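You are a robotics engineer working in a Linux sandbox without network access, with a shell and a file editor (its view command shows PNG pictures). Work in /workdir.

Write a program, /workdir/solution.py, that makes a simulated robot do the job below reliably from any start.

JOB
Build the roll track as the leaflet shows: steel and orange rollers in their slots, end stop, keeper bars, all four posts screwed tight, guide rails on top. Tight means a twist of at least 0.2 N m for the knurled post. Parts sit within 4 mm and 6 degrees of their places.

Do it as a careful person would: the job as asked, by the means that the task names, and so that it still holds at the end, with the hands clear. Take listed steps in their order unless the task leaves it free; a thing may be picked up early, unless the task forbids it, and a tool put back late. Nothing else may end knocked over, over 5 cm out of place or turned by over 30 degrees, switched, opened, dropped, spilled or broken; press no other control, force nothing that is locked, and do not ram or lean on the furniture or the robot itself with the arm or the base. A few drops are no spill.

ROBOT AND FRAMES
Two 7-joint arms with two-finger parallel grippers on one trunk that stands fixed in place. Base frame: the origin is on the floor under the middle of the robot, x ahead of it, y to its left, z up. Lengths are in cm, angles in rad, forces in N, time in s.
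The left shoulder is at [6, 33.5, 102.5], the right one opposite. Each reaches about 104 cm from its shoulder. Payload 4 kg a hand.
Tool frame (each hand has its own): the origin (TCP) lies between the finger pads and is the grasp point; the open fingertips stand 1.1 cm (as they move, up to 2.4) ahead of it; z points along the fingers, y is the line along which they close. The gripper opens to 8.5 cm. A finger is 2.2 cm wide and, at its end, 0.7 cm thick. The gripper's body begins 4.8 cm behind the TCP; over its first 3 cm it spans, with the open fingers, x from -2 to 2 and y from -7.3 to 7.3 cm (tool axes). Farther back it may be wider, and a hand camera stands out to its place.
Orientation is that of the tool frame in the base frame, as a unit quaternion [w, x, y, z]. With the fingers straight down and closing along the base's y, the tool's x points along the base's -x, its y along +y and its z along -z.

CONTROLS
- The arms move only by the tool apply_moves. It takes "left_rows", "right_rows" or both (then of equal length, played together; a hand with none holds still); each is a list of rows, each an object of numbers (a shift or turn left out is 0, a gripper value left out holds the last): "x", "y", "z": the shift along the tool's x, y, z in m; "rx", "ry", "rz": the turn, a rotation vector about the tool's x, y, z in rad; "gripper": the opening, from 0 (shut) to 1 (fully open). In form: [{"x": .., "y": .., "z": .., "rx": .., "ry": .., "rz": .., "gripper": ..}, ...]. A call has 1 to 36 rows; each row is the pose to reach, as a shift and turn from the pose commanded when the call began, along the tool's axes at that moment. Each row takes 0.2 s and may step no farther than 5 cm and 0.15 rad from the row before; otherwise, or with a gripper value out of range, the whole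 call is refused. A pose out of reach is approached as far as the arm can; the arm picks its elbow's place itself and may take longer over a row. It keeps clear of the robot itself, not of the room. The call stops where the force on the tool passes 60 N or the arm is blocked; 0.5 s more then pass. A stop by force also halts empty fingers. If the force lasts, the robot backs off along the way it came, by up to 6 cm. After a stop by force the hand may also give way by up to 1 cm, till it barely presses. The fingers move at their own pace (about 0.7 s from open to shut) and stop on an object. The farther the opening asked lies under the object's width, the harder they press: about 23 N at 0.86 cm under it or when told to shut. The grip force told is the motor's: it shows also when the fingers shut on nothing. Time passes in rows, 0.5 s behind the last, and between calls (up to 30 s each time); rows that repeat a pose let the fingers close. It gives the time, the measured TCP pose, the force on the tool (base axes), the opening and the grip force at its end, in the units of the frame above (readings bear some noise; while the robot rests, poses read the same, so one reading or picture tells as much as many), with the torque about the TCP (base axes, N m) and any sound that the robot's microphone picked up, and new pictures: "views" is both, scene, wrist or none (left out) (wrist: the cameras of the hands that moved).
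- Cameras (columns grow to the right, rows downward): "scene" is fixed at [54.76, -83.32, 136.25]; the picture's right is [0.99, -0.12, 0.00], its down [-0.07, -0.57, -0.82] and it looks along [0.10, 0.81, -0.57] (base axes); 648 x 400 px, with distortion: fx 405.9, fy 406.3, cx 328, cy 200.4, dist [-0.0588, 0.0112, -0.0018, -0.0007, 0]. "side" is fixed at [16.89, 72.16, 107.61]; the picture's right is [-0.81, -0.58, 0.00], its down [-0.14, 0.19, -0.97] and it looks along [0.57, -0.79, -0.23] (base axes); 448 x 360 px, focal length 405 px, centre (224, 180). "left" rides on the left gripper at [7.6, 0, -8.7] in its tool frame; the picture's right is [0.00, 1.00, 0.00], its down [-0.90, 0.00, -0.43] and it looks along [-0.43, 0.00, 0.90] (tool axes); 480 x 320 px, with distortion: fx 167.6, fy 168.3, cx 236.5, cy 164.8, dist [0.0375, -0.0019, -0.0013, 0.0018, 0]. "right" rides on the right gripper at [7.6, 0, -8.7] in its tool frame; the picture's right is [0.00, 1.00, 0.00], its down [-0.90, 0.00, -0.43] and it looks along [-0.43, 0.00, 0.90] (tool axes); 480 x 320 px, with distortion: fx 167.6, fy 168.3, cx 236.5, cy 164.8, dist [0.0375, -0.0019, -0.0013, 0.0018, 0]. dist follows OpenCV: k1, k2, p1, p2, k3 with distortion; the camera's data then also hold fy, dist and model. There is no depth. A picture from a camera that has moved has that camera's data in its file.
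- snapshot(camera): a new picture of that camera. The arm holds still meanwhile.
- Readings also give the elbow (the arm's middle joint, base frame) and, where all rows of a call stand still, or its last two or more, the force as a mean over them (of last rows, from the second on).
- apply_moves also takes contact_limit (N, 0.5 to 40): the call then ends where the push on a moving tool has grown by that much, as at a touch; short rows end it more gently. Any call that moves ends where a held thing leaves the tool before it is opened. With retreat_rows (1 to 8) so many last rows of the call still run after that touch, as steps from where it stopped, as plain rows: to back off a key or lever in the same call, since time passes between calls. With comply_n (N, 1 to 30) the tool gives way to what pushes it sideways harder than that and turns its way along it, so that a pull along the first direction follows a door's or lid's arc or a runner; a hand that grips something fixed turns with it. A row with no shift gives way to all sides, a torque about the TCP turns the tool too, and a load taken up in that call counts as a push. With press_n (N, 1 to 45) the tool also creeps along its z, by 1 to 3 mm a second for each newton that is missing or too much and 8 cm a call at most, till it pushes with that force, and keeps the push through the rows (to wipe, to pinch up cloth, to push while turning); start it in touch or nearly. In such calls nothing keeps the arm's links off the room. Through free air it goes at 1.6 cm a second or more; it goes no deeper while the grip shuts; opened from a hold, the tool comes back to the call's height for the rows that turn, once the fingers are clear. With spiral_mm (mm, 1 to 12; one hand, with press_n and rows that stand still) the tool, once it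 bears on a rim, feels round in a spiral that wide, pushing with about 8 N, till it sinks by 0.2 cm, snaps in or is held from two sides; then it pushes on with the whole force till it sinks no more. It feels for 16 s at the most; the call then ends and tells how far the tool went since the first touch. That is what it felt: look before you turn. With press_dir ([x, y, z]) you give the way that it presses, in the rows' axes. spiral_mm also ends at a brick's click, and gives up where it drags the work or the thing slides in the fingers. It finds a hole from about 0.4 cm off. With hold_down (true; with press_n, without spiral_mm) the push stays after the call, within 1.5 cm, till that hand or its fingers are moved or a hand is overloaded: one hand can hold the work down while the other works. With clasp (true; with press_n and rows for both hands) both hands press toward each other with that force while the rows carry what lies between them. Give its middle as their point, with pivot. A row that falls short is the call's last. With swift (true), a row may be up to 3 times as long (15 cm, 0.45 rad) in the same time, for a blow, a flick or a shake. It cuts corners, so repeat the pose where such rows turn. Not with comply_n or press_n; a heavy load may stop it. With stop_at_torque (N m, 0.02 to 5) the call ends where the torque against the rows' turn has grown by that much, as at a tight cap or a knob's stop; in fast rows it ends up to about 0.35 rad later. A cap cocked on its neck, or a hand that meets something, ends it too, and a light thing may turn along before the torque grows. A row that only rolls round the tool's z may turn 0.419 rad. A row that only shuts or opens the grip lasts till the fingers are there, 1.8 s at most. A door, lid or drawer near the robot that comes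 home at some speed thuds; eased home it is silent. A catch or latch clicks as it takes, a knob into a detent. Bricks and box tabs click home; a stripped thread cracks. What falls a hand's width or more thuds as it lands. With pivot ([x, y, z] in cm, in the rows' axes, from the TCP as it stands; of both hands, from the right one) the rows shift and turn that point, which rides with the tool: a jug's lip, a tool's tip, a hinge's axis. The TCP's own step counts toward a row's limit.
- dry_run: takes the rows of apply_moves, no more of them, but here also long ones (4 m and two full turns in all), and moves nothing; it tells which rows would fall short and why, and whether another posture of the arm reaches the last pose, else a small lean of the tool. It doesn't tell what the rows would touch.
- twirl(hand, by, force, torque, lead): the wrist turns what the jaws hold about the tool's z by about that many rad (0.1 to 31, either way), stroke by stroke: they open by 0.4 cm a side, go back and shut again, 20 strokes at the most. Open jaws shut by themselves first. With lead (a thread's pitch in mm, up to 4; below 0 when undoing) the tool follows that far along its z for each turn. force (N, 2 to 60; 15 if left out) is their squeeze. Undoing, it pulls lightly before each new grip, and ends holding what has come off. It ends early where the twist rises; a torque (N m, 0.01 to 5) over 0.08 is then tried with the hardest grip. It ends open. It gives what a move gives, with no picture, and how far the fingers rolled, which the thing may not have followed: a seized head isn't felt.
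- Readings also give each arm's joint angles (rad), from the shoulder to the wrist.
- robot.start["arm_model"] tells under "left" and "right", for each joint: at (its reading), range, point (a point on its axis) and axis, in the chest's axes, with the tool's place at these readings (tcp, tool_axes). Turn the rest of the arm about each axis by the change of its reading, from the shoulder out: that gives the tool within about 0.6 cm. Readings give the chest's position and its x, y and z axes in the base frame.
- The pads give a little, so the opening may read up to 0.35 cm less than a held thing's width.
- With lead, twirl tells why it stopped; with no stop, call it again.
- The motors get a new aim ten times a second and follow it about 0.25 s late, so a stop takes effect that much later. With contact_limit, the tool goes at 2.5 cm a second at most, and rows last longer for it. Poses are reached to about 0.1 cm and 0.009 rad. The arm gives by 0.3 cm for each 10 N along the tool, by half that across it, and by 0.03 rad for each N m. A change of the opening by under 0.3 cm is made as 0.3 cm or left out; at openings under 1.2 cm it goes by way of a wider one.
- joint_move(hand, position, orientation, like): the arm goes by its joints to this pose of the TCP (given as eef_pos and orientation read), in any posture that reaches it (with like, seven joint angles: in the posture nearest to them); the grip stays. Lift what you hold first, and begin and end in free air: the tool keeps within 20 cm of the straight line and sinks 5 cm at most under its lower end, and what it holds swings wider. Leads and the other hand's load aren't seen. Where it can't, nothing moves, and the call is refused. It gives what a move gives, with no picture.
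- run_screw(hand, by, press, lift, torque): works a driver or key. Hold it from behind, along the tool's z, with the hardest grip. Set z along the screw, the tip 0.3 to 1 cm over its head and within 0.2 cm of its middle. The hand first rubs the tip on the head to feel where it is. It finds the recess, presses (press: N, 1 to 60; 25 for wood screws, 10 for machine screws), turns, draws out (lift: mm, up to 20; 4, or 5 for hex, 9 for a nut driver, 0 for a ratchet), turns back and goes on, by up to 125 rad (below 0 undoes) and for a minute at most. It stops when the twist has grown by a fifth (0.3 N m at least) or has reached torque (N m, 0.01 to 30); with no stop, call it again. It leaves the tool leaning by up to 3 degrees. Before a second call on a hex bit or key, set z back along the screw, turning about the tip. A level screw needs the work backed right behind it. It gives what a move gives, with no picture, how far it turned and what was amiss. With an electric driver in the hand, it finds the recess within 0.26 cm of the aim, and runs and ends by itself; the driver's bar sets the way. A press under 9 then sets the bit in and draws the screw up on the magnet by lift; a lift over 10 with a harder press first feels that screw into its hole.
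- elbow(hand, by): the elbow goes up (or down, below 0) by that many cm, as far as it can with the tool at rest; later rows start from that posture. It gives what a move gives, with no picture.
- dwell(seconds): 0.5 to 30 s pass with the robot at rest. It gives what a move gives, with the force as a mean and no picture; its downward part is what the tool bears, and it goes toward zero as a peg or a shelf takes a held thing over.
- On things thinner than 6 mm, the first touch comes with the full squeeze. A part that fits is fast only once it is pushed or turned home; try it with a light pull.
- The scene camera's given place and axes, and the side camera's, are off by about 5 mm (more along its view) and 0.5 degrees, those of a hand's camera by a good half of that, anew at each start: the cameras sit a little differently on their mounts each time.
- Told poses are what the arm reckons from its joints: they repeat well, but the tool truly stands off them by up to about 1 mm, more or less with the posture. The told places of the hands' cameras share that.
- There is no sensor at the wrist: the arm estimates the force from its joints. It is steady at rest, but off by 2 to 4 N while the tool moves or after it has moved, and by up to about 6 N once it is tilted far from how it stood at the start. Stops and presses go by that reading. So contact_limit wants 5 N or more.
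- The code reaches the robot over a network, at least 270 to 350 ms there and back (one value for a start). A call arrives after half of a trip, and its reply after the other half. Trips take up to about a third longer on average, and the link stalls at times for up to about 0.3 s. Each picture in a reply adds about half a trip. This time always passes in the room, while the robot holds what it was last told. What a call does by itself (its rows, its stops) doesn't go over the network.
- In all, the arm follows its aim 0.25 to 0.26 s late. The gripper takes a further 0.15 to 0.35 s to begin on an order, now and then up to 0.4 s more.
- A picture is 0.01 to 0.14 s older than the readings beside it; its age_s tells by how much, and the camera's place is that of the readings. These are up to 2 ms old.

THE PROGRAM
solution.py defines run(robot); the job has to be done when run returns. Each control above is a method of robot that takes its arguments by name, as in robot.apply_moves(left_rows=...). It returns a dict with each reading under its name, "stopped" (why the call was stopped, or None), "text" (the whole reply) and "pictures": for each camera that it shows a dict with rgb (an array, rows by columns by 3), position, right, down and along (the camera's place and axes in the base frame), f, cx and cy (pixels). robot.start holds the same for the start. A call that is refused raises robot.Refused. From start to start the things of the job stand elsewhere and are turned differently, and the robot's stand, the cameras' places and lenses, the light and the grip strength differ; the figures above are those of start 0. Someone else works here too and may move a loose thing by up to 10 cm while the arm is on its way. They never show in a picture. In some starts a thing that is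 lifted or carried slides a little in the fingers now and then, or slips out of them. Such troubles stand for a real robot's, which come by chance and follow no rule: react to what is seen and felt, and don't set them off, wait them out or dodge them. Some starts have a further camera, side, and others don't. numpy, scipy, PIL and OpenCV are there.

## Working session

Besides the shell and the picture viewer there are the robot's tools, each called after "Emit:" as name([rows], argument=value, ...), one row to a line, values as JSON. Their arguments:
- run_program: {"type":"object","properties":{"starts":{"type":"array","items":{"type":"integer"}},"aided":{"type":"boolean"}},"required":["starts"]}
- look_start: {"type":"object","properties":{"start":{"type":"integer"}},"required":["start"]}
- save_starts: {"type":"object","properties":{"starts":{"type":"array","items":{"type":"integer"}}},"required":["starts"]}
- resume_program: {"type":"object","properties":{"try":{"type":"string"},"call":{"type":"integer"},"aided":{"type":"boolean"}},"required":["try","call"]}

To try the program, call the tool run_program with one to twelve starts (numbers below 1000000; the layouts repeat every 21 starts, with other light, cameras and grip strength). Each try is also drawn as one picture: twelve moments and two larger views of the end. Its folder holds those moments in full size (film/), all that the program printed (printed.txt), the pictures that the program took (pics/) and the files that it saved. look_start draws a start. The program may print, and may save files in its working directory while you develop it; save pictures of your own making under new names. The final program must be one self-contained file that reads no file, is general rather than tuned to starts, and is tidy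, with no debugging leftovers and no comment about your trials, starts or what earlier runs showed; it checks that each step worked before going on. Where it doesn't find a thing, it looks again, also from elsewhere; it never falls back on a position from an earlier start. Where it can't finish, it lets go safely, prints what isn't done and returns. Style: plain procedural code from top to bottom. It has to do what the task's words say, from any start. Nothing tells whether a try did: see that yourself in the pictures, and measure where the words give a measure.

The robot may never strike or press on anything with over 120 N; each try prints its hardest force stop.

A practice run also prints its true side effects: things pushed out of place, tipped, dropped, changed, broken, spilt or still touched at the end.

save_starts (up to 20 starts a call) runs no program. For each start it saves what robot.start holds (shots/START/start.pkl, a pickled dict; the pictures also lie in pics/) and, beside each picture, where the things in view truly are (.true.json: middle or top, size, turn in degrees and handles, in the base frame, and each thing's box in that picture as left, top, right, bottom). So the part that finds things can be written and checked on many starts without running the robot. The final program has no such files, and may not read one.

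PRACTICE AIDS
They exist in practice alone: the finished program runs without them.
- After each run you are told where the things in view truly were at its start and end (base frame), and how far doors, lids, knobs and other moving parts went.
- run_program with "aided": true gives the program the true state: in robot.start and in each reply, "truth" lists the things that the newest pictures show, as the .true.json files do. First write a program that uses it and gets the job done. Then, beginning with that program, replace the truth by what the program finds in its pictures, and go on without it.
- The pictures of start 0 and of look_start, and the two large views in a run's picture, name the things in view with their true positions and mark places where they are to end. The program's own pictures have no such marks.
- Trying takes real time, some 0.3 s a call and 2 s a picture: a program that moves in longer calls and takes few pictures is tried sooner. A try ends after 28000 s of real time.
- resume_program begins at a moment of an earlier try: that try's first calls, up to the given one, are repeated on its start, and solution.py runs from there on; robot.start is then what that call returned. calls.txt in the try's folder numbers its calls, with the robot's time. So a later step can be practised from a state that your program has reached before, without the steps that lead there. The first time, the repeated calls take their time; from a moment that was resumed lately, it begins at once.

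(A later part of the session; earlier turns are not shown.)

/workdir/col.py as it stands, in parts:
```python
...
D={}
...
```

View /workdir/pics/a.png

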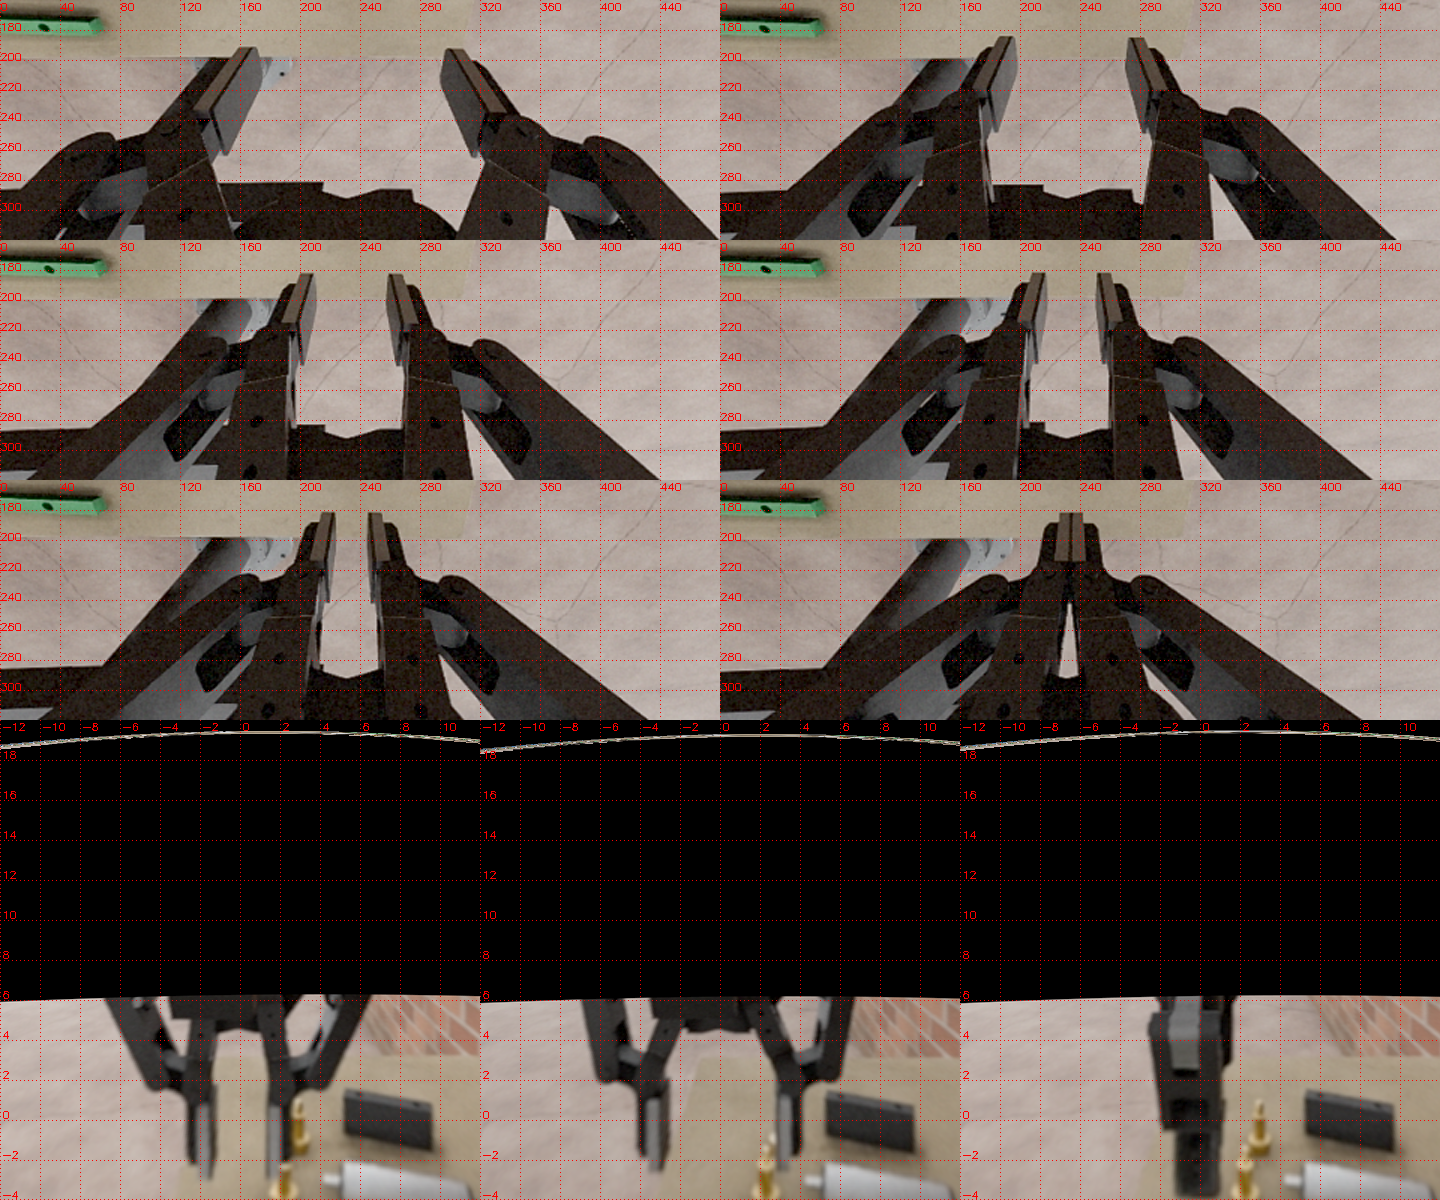

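```bash
cd /workdir; sed -i '/matplotlib/d; /^fig,ax/,$d' col.py; cat >> col.py <<'E'
np.set_printoptions(linewidth=200,suppress=True)
for n,v in D.items():
    v=np.vstack(v);print(f'{n:20s}',len(v),*[np.percentile(v[:,i],[3,15,50,85,97]).round(2) for i in range(3)])
print(np.percentile(tabs,[0,5,50,95,100],axis=0).round(2).T)
E
python3 col.py
```

```text
table                2391 [-0.02 -0.01 -0.    0.01  0.02] [-0.01 -0.    0.01  0.03  0.04] [-0.02  0.03  0.1   0.17  0.24]
floor                2417 [-0.02  0.02  0.06  0.1   0.2 ] [-0.27  0.04  0.09  0.12  0.15] [-0.43 -0.25 -0.06  0.14  0.24]
yellow               228 [0.03 0.05 0.08 0.09 0.1 ] [-1.36 -0.89 -0.53 -0.28 -0.16] [0.22 0.25 0.3  0.39 0.43]
track frame          371 [-0.79 -0.69 -0.49 -0.35 -0.25] [0.3  0.38 0.46 0.59 0.62] [-0.06  0.08  0.15  0.21  0.25]
steel roller         2659 [-0.11 -0.08 -0.05 -0.    0.12] [0.08 0.12 0.15 0.18 0.22] [-0.29 -0.16 -0.03  0.12  0.27]
rubber brake roller  767 [0.46 0.59 0.68 0.85 0.94] [-1.64 -1.38 -0.43 -0.26 -0.13] [-0.02  0.19  0.28  0.33  0.37]
end stop             341 [-0.13 -0.12 -0.09 -0.06 -0.03] [0.13 0.15 0.19 0.22 0.24] [-1.69 -1.43 -0.77 -0.53 -0.42]
keeper bar           1490 [-0.14 -0.11 -0.09 -0.04 -0.01] [0.12 0.14 0.17 0.23 0.25] [-0.31 -0.17  0.03  0.27  0.4 ]
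guide rail           1441 [-0.92 -0.8  -0.6  -0.47 -0.4 ] [-0.31 -0.28 -0.22 -0.16 -0.13] [-0.02  0.03  0.09  0.16  0.2 ]
knurled post         1096 [0.1  0.15 0.21 0.27 0.3 ] [-1.83 -1.55 -1.01 -0.55 -0.32] [-0.42 -0.26 -0.08  0.09  0.19]
short roller rack    77 [0.16 0.18 0.19 0.21 0.22] [-0.3  -0.28 -0.24 -0.21 -0.16] [-0.73 -0.69 -0.57 -0.43 -0.31]
[[ 0.02  0.03  0.1   0.17  0.21]
 [-0.28 -0.26 -0.14 -0.09 -0.09]
 [ 4.68  4.8   5.01  5.21  5.27]]
```

```bash
cd /workdir; ls; cat dev.py lib0.py vis0.py; cat solution.py
```

```text
col.py
dev.py
geo.py
geo2.py
lib0.py
pics
runs
shots
solution.py
start0
tools_list.py
vis0.py
import numpy as np, cv2, pickle, json
def K(p): return np.array([[p['f'],0,p['cx']],[0,p.get('fy',p['f']),p['cy']],[0,0,1.]])
def Rc(p): return np.array([p['right'],p['down'],p['along']],float)
def ray(p,uv):
    uv=np.array(uv,float).reshape(-1,1,2)
    n=cv2.undistortPoints(uv,K(p),np.array(p.get('dist',np.zeros(5)),float)).reshape(-1,2)
    return np.c_[n,np.ones(len(n))]@Rc(p)
def onplane(p,uv,z):
    d=ray(p,uv); o=np.array(p['position']); return o+d*((z-o[2])/d[:,2:3])
def proj(p,X):
    X=np.array(X,float).reshape(-1,3); c=(X-np.array(p['position']))@Rc(p).T
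    return cv2.projectPoints(c,np.zeros(3),np.zeros(3),K(p),np.array(p.get('dist',np.zeros(5)),float))[0].reshape(-1,2)
def tri(ps,uvs):
    A=np.zeros((3,3));b=np.zeros(3)
    for p,uv in zip(ps,uvs):
        d=ray(p,uv)[0];d/=np.linalg.norm(d);M=np.eye(3)-np.outer(d,d);A+=M;b+=M@np.array(p['position'])
    return np.linalg.solve(A,b)
def start(s): return pickle.load(open(f'/workdir/shots/{s}/start.pkl','rb'))
def load(run,name): return pickle.load(open(f'/workdir/runs/{run}/{name}.pkl','rb'))[0]
def rect(p,o,a,b,ra,rb,res=.025,grid=1):
    A=np.arange(ra[0],ra[1],res);B=np.arange(rb[1],rb[0],-res)
    X=np.array(o)+A[None,:,None]*np.array(a)+B[:,None,None]*np.array(b)
    c=(X-np.array(p['position']))@Rc(p).T; x=c[...,0]/c[...,2];y=c[...,1]/c[...,2]
    k=p.get('dist',np.zeros(5));r2=x*x+y*y;s=1+k[0]*r2+k[1]*r2*r2
    u=p['f']*(x*s+2*k[2]*x*y+k[3]*(r2+2*x*x))+p['cx'];v=p.get('fy',p['f'])*(y*s+k[2]*(r2+2*y*y)+2*k[3]*x*y)+p['cy']
    im=cv2.remap(p['rgb'],u.astype('f4'),v.astype('f4'),cv2.INTER_CUBIC)[:,:,::-1].copy()
    im=(255*(im/255.)**.7).astype('u1')
    if grid:
        for g in np.arange(np.ceil(ra[0]),ra[1],grid):
            i=int(round((g-ra[0])/res));im[::4,min(i,im.shape[1]-1)]=(0,0,255);cv2.putText(im,f'{g:g}',(i+2,10),0,.35,(0,0,255))
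        for g in np.arange(np.ceil(rb[0]),rb[1],grid):
            i=int(round((rb[1]-g)/res));im[min(i,im.shape[0]-1),::4]=(0,0,255);cv2.putText(im,f'{g:g}',(2,i-2),0,.35,(0,0,255))
    return im
def axes(deg):
    t=np.radians(deg);return np.array([np.cos(t),np.sin(t),0]),np.array([-np.sin(t),np.cos(t),0])
import numpy as np, pickle
from scipy.spatial.transform import Rotation as Rot
S={}
def upd(r):
    S['r']=r; return r
def pose(h):
    r=S['r']; q=r[h+'_orientation']
    return np.array(r[h+'_eef_pos'],float), Rot.from_quat([q[1],q[2],q[3],q[0]]).as_matrix()
def down(yaw=0.):
    return Rot.from_euler('z',yaw).as_matrix()@np.diag([-1.,1,-1])
def rows_to(h,p,R,g=None,step=4.5,turn=.14):
    p0,R0=pose(h); d=R0.T@(np.array(p,float)-p0); w=Rot.from_matrix(R0.T@R).as_rotvec()
    n=int(max(1,np.ceil(np.linalg.norm(d)/step),np.ceil(np.linalg.norm(w)/turn)))
    rows=[]
    for i in range(1,n+1):
        a=d*i/n/100;b=w*i/n
        row=dict(x=a[0],y=a[1],z=a[2],rx=b[0],ry=b[1],rz=b[2])
        if g is not None: row['gripper']=g
        rows.append({k:float(v) for k,v in row.items()})
    return rows
def go(robot,h,p,R,g=None,step=4.5,**kw):
    rows=rows_to(h,p,R,g,step)
    r=upd(robot.apply_moves(**{h+'_rows':rows},**kw))
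    print('go',h,np.round(p,2),'->',r[h+'_eef_pos'],r[h+'_orientation'],r['stopped'],'F',r[h+'_ft_force'],'w',r[h+'_width'],'t',r['clock'])
    return r
def snap(robot,c,name):
    r=robot.snapshot(camera=c); p=r['pictures'][c]
    pickle.dump((p,{k:v for k,v in r.items() if k!='pictures'}),open(name+'.pkl','wb'))
    return p
CAM=np.array([7.6,0,-8.7])
def ori(yaw,lean=0.):
    return Rot.from_euler('z',yaw).as_matrix()@Rot.from_euler('y',-lean).as_matrix()@np.diag([1.,-1,-1])
D=np.radians
import numpy as np, cv2
from scipy.spatial.transform import Rotation as Rot
from scipy.ndimage import map_coordinates

def rigid(p=(0,0,0), rv=(0,0,0)):
    T=np.eye(4); T[:3,:3]=Rot.from_rotvec(rv).as_matrix(); T[:3,3]=p; return T
def apply(T,P): return np.asarray(P,float)@T[:3,:3].T+T[:3,3]
inv=np.linalg.inv
def box(c,size,col): return ('box',np.array(c,float),np.array(size,float)/2,2,col)
def cyl(c,d,l,ax,col):
    h=np.full(3,d/2); h[ax]=l/2; return ('cyl',np.array(c,float),h,ax,col)
def view(p):
    T=np.eye(4); T[:3,:3]=Rot.from_matrix(np.array([p['right'],p['down'],p['along']]).T).as_matrix(); T[:3,3]=p['position']
    return dict(T=T,f=np.array([p['f'],p.get('fy',p['f'])]),c=np.array([p['cx'],p['cy']]),k=np.array(p.get('dist',np.zeros(5)),float),
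        img=cv2.GaussianBlur(p['rgb'].astype('f4'),(0,0),.6),rgb=p['rgb'])
def pix(v,C):
    z=np.maximum(C[...,2],1e-3); x=np.clip(C[...,0]/z,-2.2,2.2); y=np.clip(C[...,1]/z,-2.2,2.2); k=v['k']; r=x*x+y*y; s=1+k[0]*r+k[1]*r*r
    return np.stack([x*s+2*k[2]*x*y+k[3]*(r+2*x*x),y*s+k[2]*(r+2*y*y)+2*k[3]*x*y],-1)*v['f']+v['c']
def cast(solids,o,d):
    best=np.full(len(d),1e9); who=np.full(len(d),-1); nrm=np.zeros((len(d),3))
    d=np.where(np.abs(d)<1e-9,1e-9,d)
    for i,(sh,c,h,ax,col) in enumerate(solids):
        q=o-c; a=(-h-q)/d; b=(h-q)/d; lo=np.minimum(a,b); hi=np.maximum(a,b)
        if sh=='box':
            k=lo.argmax(1); t0=lo.max(1); t1=hi.min(1); n=np.eye(3)[k]
        else:
            m=np.arange(3)!=ax; A=(d[:,m]**2).sum(1); B=d[:,m]@q[m]; disc=B*B-A*(q[m]@q[m]-h[m][0]**2)
            s=np.sqrt(np.maximum(disc,0)); r0=(-B-s)/A; r1=np.where(disc>0,(-B+s)/A,-1e9)
            t0=np.maximum(r0,lo[:,ax]); t1=np.minimum(r1,hi[:,ax])
            n=np.where((r0>lo[:,ax])[:,None],(q+d*t0[:,None])*m/h[m][0],np.eye(3)[ax])
        hit=(t0<=t1)&(t0>0)&(t0<best-1e-6)
        best[hit]=t0[hit]; who[hit]=i; nrm[hit]=n[hit]
    return best,who,nrm
def outline(solids,o,counts=None,gap=.25):
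    P=[];Tn=[];N=[]
    def num(l,lo=2):
        n=counts[len(N)] if counts else max(lo,int(l/gap)); N.append(n); return (np.arange(n)+.5)/n
    for sh,c,h,ax,col in solids:
        E=np.eye(3)
        if sh=='box':
            for a in range(3):
                b,e=(a+1)%3,(a+2)%3
                for sb in(-1,1):
                    for se in(-1,1):
                        t=(num(2*h[a])*2-1)*max(h[a]-.1,0)
                        P.append(c+sb*h[b]*E[b]+se*h[e]*E[e]+t[:,None]*E[a]); Tn.append(np.tile(E[a],(len(t),1)))
        else:
            b,e=(ax+1)%3,(ax+2)%3; r=h[b]; q=o-c
            for s in(-1,1):
                t=num(6.3*r,20)*2*np.pi
                P.append(c+s*h[ax]*E[ax]+r*(np.outer(np.cos(t),E[b])+np.outer(np.sin(t),E[e]))); Tn.append(np.outer(-np.sin(t),E[b])+np.outer(np.cos(t),E[e]))
                a=np.arctan2(q[e],q[b])+s*np.arccos(min(1,r/max(np.hypot(q[b],q[e]),1e-6)))
                t=(num(2*h[ax],0)*2-1)*h[ax]
                P.append(c+r*(np.cos(a)*E[b]+np.sin(a)*E[e])+t[:,None]*E[ax]); Tn.append(np.tile(E[ax],(len(t),1)))
    return np.vstack(P),np.vstack(Tn),N
def visible(solids,o,P,Tn,f):
    d=P-o; L=np.linalg.norm(d,axis=1); d/=L[:,None]
    s=np.cross(d,Tn); sn=np.linalg.norm(s,axis=1); s/=np.maximum(sn,1e-6)[:,None]
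    t0,_,_=cast(solids,o,d)
    ta,wa,na=cast(solids,o,d+s*1.0/f); tb,wb,nb=cast(solids,o,d-s*1.0/f)
    cols=np.array([x[4] for x in solids]+['none'])
    diff=(cols[wa]!=cols[wb])|(np.abs((na*nb).sum(1))<.8)|(np.abs(ta-tb)>1.5)
    near=np.minimum(np.abs(ta-L),np.abs(tb-L))<.9
    return (t0>L-.06)&diff&near&(sn>.25),cols[wa],cols[wb]
def search(v,uv,n,reach):
    s=np.arange(-reach-1,reach+1.01,.5)
    Q=uv[:,None]+s[None,:,None]*n[:,None]
    t=n[:,::-1]*[1,-1]
    I=sum(cv2.remap(v['img'],(Q[...,0]+k*t[:,:1]).astype('f4'),(Q[...,1]+k*t[:,1:]).astype('f4'),cv2.INTER_CUBIC,borderMode=cv2.BORDER_REPLICATE) for k in(-1,0,1))/3
    G=np.linalg.norm(I[:,2:]-I[:,:-2],axis=2); s=s[1:-1]
    pk=(G[:,1:-1]>=G[:,:-2])&(G[:,1:-1]>G[:,2:])
    sc=np.where(pk,G[:,1:-1]*np.exp(-.5*(s[1:-1]/reach)**2),0); k=sc.argmax(1)+1; r=np.arange(len(k))
    a,b,c=G[r,k-1],G[r,k],G[r,k+1]
    return s[k]+.25*(a-c)/np.minimum(a-2*b+c,-1e-6),np.where(sc.max(1)>0,b,0)
import numpy as np, pickle
from scipy.spatial.transform import Rotation as Rot
S={}
def upd(r):
    S['r']=r; return r
def pose(h):
    r=S['r']; q=r[h+'_orientation']
    return np.array(r[h+'_eef_pos'],float), Rot.from_quat([q[1],q[2],q[3],q[0]]).as_matrix()
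def down(yaw=0.):
    return Rot.from_euler('z',yaw).as_matrix()@np.diag([-1.,1,-1])
def rows_to(h,p,R,g=None,step=4.5,turn=.14):
    p0,R0=pose(h); d=R0.T@(np.array(p,float)-p0); w=Rot.from_matrix(R0.T@R).as_rotvec()
    n=int(max(1,np.ceil(np.linalg.norm(d)/step),np.ceil(np.linalg.norm(w)/turn)))
    rows=[]
    for i in range(1,n+1):
        a=d*i/n/100;b=w*i/n
        row=dict(x=a[0],y=a[1],z=a[2],rx=b[0],ry=b[1],rz=b[2])
        if g is not None: row['gripper']=g
        rows.append({k:float(v) for k,v in row.items()})
    return rows
def go(robot,h,p,R,g=None,step=4.5,**kw):
    rows=rows_to(h,p,R,g,step)
    r=upd(robot.apply_moves(**{h+'_rows':rows},**kw))
    print('go',h,np.round(p,2),'->',r[h+'_eef_pos'],r[h+'_orientation'],r['stopped'],'F',r[h+'_ft_force'],'w',r[h+'_width'],'t',r['clock'])
    return r
def snap(robot,c,name):
    r=robot.snapshot(camera=c); p=r['pictures'][c]
    pickle.dump((p,{k:v for k,v in r.items() if k!='pictures'}),open(name+'.pkl','wb'))
    return p
CAM=np.array([7.6,0,-8.7])
def ori(yaw,lean=0.):
    return Rot.from_euler('z',yaw).as_matrix()@Rot.from_euler('y',-lean).as_matrix()@np.diag([1.,-1,-1])
D=np.radians
import time
def run(robot):
    upd(robot.start);t0=time.time();print('begin',t0%1000)
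    out=[]
    for p,yaw,lean in [((60,24,100),150,0),((66,22,97),180,0),((66,22,95),90,10),((60,22,97),0,18),((54,46,102),0,15)][1:]:
        rows={}
        for h,s in(('left',1),('right',-1)):
            rows[h]=(np.array(p)*[1,s,1],ori(D(-s*yaw),D(lean)))
        n=max(len(rows_to(h,*rows[h])) for h in rows)
        kw={}
        for h in rows:
            last=rows_to(h,*rows[h])[-1]
            kw[h+'_rows']=[{k:v*min(1,(i+1)/n) for k,v in last.items()} for i in range(n+1)]
        r=upd(robot.apply_moves(views='wrist',**kw));out.append(r)
        print(r['clock'],r['stopped'],[(r[h+'_eef_pos'],r[h+'_joint angles']) for h in rows],[l for l in r['text'].split('\n') if 'reach' in l],list(r))
    pickle.dump(out,open('survey.pkl','wb'));print('end',time.time()%1000)
```

```bash
cd /workdir; cat geo.py geo2.py col.py; ls runs runs/007_start3 shots/0 shots/0/pics
```

```text
from dev import *; from vis0 import *
import sys
def frame(g):
    S=[]; e=[-g['L']]+[g['s0']+i*g['pitch']+s*g['sw']/2 for i in range(5) for s in(-1,1)]+[g['L']]
    for v in(-g['v'],g['v']):
        S.append(box((0,v,g['hb']/2),(2*g['L'],g['w'],g['hb']),'blue'))
        for a,b in zip(e[::2],e[1::2]): S.append(box(((a+b)/2,v,(g['hb']+g['h'])/2),(b-a,g['w'],g['h']-g['hb']),'blue'))
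        for u in(g['st0'],g['st1']): S.append(cyl((u,v,(g['h']+g['sh'])/2),g['sd'],g['sh']-g['h'],2,'steel'))
    S.append(box((g['yu'],0,g['yh']/2),(g['yw'],2*g['v']-g['w'],g['yh']),'yellow'))
    S.append(box((g['bu'],0,g['bh']/2),(g['bw'],2*g['v']-g['w'],g['bh']),'blue'))
    for v in(-g['pv'],g['pv']): S.append(cyl((g['pu'],v,(g['yh']+g['ph'])/2),g['pd'],g['ph']-g['yh'],2,'steel'))
    return S
def roller(g):
    return [cyl((0,0,0),g['d'],g['l'],0,'steel'),cyl((0,0,0),g['cd'],g['cl'],0,'black'),cyl((0,0,0),g['ad'],g['al'],0,'steel')]
def bar(g):
    return [box((0,0,g['h']/2),(g['l'],g['w'],g['h']),'steel')]+[cyl((s*g['hu'],0,g['h']),g['hd'],.004,2,'hole') for s in(-1,1)]
def post(g):
    return [cyl((0,0,g['h0']/2),g['d0'],g['h0'],2,'brass'),cyl((0,0,(g['h0']+g['h1'])/2),g['d1'],g['h1']-g['h0'],2,'brass'),cyl((0,0,(g['h2']+g['h1'])/2),g['d2'],g['h2']-g['h1'],2,'brass')]
def gmask(uv,w=8.5):
    u=np.abs(uv[:,0]-237);r=uv[:,1]
    return (r>278)|((u>52)&(r>184+np.maximum(0,(u-85)*.55)))|((u>60)&(r>240))
def solve(fn,g,free,poses,views,cam,camfree,reaches=(5,4,3,2,2,1.5,1.5),slack=True,draw=None,tag=''):
    # poses: list of [x,y,z,yaw]; views: list of (view,[pose idx])
    g=dict(g); nv=len(views); x=np.r_[[g[k] for k in free],np.ravel(poses),cam,np.zeros(3*nv)]; nf=len(free); npz=4*len(poses)
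    sig=np.r_[np.full(nf,1.),np.tile([2,2,.002 if not camfree else .3,.1],len(poses)),np.array([.3]*3+[.006]*3)*(1 if camfree else 1e-3),np.full(3*nv,.03)]; x0=x.copy()
    def un(x):
        gg=dict(g); gg.update(zip(free,x[:nf])); c=x[nf+npz:nf+npz+6]
        return fn(gg),[rigid(p[:3],(0,0,p[3])) for p in x[nf:nf+npz].reshape(-1,4)],[rigid(x[nf+npz+6+3*i:][:3])@v['T']@rigid(c[:3],c[3:]) for i,(v,_) in enumerate(views)]
    for reach in reaches:
        S,Ts,Cs=un(x); obs=[]
        for i,(v,idx) in enumerate(views):
            for j in idx:
                M=inv(Cs[i])@Ts[j]; o=inv(M)[:3,3]; P,Tn,N=outline(S,o); ok,ca,cb=visible(S,o,P,Tn,168)
                uv=pix(v,apply(M,P)); t=pix(v,apply(M,P+.01*Tn))-uv; n=t[:,::-1]*[1,-1]; n/=np.linalg.norm(n,axis=1)[:,None]+1e-12
                ok&=(uv[:,0]>4)&(uv[:,0]<475)&(uv[:,1]>4)&(uv[:,1]<315)&~gmask(uv)&(apply(Ts[j],P)[:,2]>74.25)
                if ok.sum()<5: continue
                s,G=search(v,uv[ok],n[ok],reach)
                w=np.clip(G/25,0,1)/(1+(s/(reach*.4))**2)
                obs.append((i,j,N,ok,uv[ok]+s[:,None]*n[ok],n[ok],np.sqrt(w)/.6,s,G))
        def res(x):
            S,Ts,Cs=un(x); R=[]
            for i,j,N,ok,q,n,w,_,_ in obs:
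                M=inv(Cs[i])@Ts[j]; P=outline(S,inv(M)[:3,3],N)[0][ok]
                R.append(((pix(views[i][0],apply(M,P))-q)*n).sum(1)*w/2)
            return np.r_[np.concatenate(R),(x-x0)/sig]
        r=res(x); J=np.array([(res(x+1e-4*e)-r)/1e-4 for e in np.eye(len(x))]).T
        x=x-np.linalg.lstsq(J,r,rcond=None)[0]
    s=np.concatenate([o[7][o[8]>12] for o in obs])
    print(tag,{k:round(float(a),3) for k,a in zip(free,x)},'\n poses',np.round(x[nf:nf+npz].reshape(-1,4)*[1,1,1,57.296],2).tolist(),'cam',np.round(x[nf+npz:nf+npz+6],4),'med',np.median(np.abs(s)).round(2))
    if camfree: print(np.round(x[nf+npz+6:].reshape(-1,3),2).tolist())
    S,Ts,Cs=un(x); ims=[]
    for i in draw or []:
        v=views[i][0]; im=cv2.resize(v['rgb'],None,fx=4,fy=4,interpolation=cv2.INTER_CUBIC)[:,:,::-1].copy()
        for ii,j,N,ok,*_ in obs:
            if ii==i:
                M=inv(Cs[i])@Ts[j]
                for p in pix(v,apply(M,outline(S,inv(M)[:3,3],N)[0][ok])): cv2.circle(im,tuple(int(a) for a in np.round(p*4+1.5)),1,(0,0,255),-1)
        ims.append(im)
    g.update(zip(free,x[:nf])); return g,x[nf+npz:nf+npz+6],ims
V=lambda r,n:view(load({'3':'003_start0','4':'004_start0','5':'005_start0'}[r],n))
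if __name__=='__main__':
    g=dict(L=15.4,s0=-12.4,pitch=5.4,sw=.95,v=7.1,w=1.6,hb=3.7,h=4.7,st0=-9.7,st1=6.5,sh=6.6,sd=.8,yu=13.8,yh=3.2,yw=3.2,bu=-14.2,bh=2,bw=2.4,pv=3.5,pu=13.8,ph=5,pd=.65)
    vs=[(V('3',f'a{i}'),[0]) for i in (1,2,3,4,7,8)]+[(V('4',f'f{i}'),[0]) for i in range(5)]
    g,cam,_=solve(frame,g,[],[[75.7,1.3,74,np.radians(-97)]],vs,np.zeros(6),True,reaches=(6,5,4,3,3))
    g,cam,ims=solve(frame,g,list(g),[[75.7,1.3,74,np.radians(-97)]],vs,cam,True,reaches=(4,3,3,2,2,1.5),draw=[3,8])
    cv2.imwrite('pics/a.png',np.vstack([ims[0][300:1000,500:1900],ims[1][250:1050,200:1600]]))
from geo import *
r=np.radians
g=dict(L=15.4,s0=-12.2,pitch=5.4,sw=.95,v=7.1,w=1.6,hb=3.85,h=4.7,st0=-9.5,st1=6.7,sh=6.7,sd=.76,yu=13.9,yh=3.2,yw=3.0,bu=-14.2,bh=1.6,bw=2.4,pv=3.5,pu=13.9,ph=5,pd=.62)
vs=[(V('3',f'a{i}'),[0]) for i in (1,2,3,4,7,8)]+[(V('4',f'f{i}'),[0]) for i in range(5)]+[(V('5','a0'),[0])]
cam=np.array([ 0.2263,0.1345,-0.0322,-0.0033,-0.0026,-0.0059])
g,cam,ims=solve(frame,g,[k for k in g if k not in('L','pitch','v','pv')],[[75.5,1.37,74,r(-96.9)]],vs,cam,True,reaches=(2,2,1.5,1.5,1.5,1.5))
a=lambda s,i:[(V(x[0],x[1:]),i) for x in s.split()]
_,_,i1=solve(roller,dict(d=3.6,l=11.2,cd=3.2,cl=11.8,ad=.8,al=15.6),['d','l','cd','cl','ad','al'],[[74.3,-30.3,76.35,r(13)],[72.7,-23.5,76.35,r(13)]],a('3a5 3a6 3a7 4f1 4f4 4f5 3a2',[0,1]),cam,False,draw=[2])
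_,_,i2=solve(bar,dict(l=25.2,w=1.6,h=.9,hu=8.1,hd=1.),['l','w','h','hu','hd'],[[60.4,-14.1,74,r(-88)]],a('3a1 3a2 3a3 3a4 3a8 3a5 3a7 4f4',[0]),cam,False,draw=[4])
_,_,i3=solve(bar,dict(l=25.2,w=1.6,h=1.2,hu=8.1,hd=1.),['l','w','h','hu','hd'],[[56.1,-12.4,74,r(-92)]],a('3a1 3a2 3a8 3a5 3a0',[0]),cam,False,draw=[2])
_,_,i4=solve(bar,dict(l=11,w=2.2,h=5,hu=3.5,hd=.9),['l','w','h','hu','hd'],[[76,-41.9,74,r(19)]],a('3a5 3a6 3a7 4f4 4f5 3a0',[0]),cam,False,draw=[2])
_,_,i5=solve(post,dict(d0=2.6,h0=1.5,d1=1.6,h1=4.2,d2=.8,h2=6),['d0','h0','d1','h1','d2','h2'],[[64.6,-39.9,74,0],[62.7,-31.7,74,0]],a('3a5 3a6 3a7 3a8 4f4',[0,1]),cam,False,draw=[2])
cv2.imwrite('pics/a.png',np.vstack([np.hstack([i1[0][200:900,600:1200],i5[0][0:700,50:850]]),np.hstack([i2[0][400:800,450:1850]]),np.hstack([i3[0][350:600,450:1250],i4[0][450:700,100:700]])]))
from dev import *
import glob
D={}
def feats(rgb):
    I=cv2.GaussianBlur(rgb.astype('f4'),(0,0),.8)+8
    L=np.log(I); return np.dstack([L[...,0]-L[...,1],L[...,2]-L[...,1],np.log(I.max(2))])
sets=[]
for s in (3,8,11,14,17,18):
    for r in pickle.load(open(f'runs/007_start{s}/survey.pkl','rb')):
        sets+=[(p,r['truth']) for p in r['pictures'].values()]
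for s in range(21):
    S=start(s)
    for c in('left','right'): sets.append((S['pictures'][c],json.load(open(f'shots/{s}/pics/000_{c}.true.json'))['things']))
tabs=[]
for p,T in sets:
    if isinstance(T,dict):T=T['things']
    F=feats(p['rgb'])
    def samp(X):
        uv=np.round(proj(p,X)).astype(int);u=np.abs(uv[:,0]-237)
        ok=(uv[:,0]>2)&(uv[:,0]<477)&(uv[:,1]>2)&((uv[:,1]<185)|((u<45)&(uv[:,1]<270)))&((X-p['position'])@p['along']>8)
        return F[uv[ok,1],uv[ok,0]]
    g=np.array([(x,y,74) for x in np.arange(52,85,1.) for y in np.arange(-58,58,1.)]);t=samp(g)
    if len(t)<50: continue
    tab=np.median(t,0);tabs.append(tab)
    D.setdefault('table',[]).append(samp(g[(np.abs(g[:,1])>48)][::6])-tab)
    D.setdefault('floor',[]).append(samp(np.array([(x,y,74) for x in (44,46,48) for y in np.arange(-58,58,6.)]))-tab)
    for t in T:
        c=np.array(t['centre']);u,v=axes(t['yaw']);n=t['name'];z=np.array([0,0,1.])
        if 'roller' in n and 'rack' not in n: X=[c+a*v+b*u+z*.5 for a in np.linspace(-4,4,7) for b in(-.8,0,.8)]
        elif 'bar' in n or 'rail' in n: X=[c+a*u+z*t['size'][2]/2 for a in (-11,-10,-6,-4,-2,0,2,4,6,10,11)]
        elif 'stop' in n: X=[c+a*v+z*b for a in(-2,0,2) for b in(-1,0,1,2)]
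        elif 'post' in n: X=[c+z*b for b in(-2,-1.5,-1,0,.5,1)]
        elif 'frame' in n:
            X=[c+a*u+b*v+z*1.2 for a in(-14,-4,1,12,14) for b in(-7.1,7.1)]
            D.setdefault('yellow',[]).append(samp(np.array([c+13.9*u+b*v-z*.3 for b in(-2,-1,0,1,2)]))-tab)
        elif 'short' in n: X=[c+a*v for a in(-3,0,3)]
        else: continue
        D.setdefault(n,[]).append(samp(np.array(X))-tab)
np.set_printoptions(linewidth=200,suppress=True)
for n,v in D.items():
    v=np.vstack(v);print(f'{n:20s}',len(v),*[np.percentile(v[:,i],[3,15,50,85,97]).round(2) for i in range(3)])
print(np.percentile(tabs,[0,5,50,95,100],axis=0).round(2).T)
runs:
003_start0
004_start0
005_start0
006_start0
007_start11
007_start14
007_start17
007_start18
007_start3
007_start8

runs/007_start3:
calls.txt
film
film.png
pics
printed.txt
solution.py
survey.pkl

shots/0:
pics
start.pkl

shots/0/pics:
000_left.json
000_left.png
000_left.true.json
000_right.json
000_right.png
000_right.true.json
000_scene.json
000_scene.png
000_scene.true.json
000_side.json
000_side.png
000_side.true.json
```

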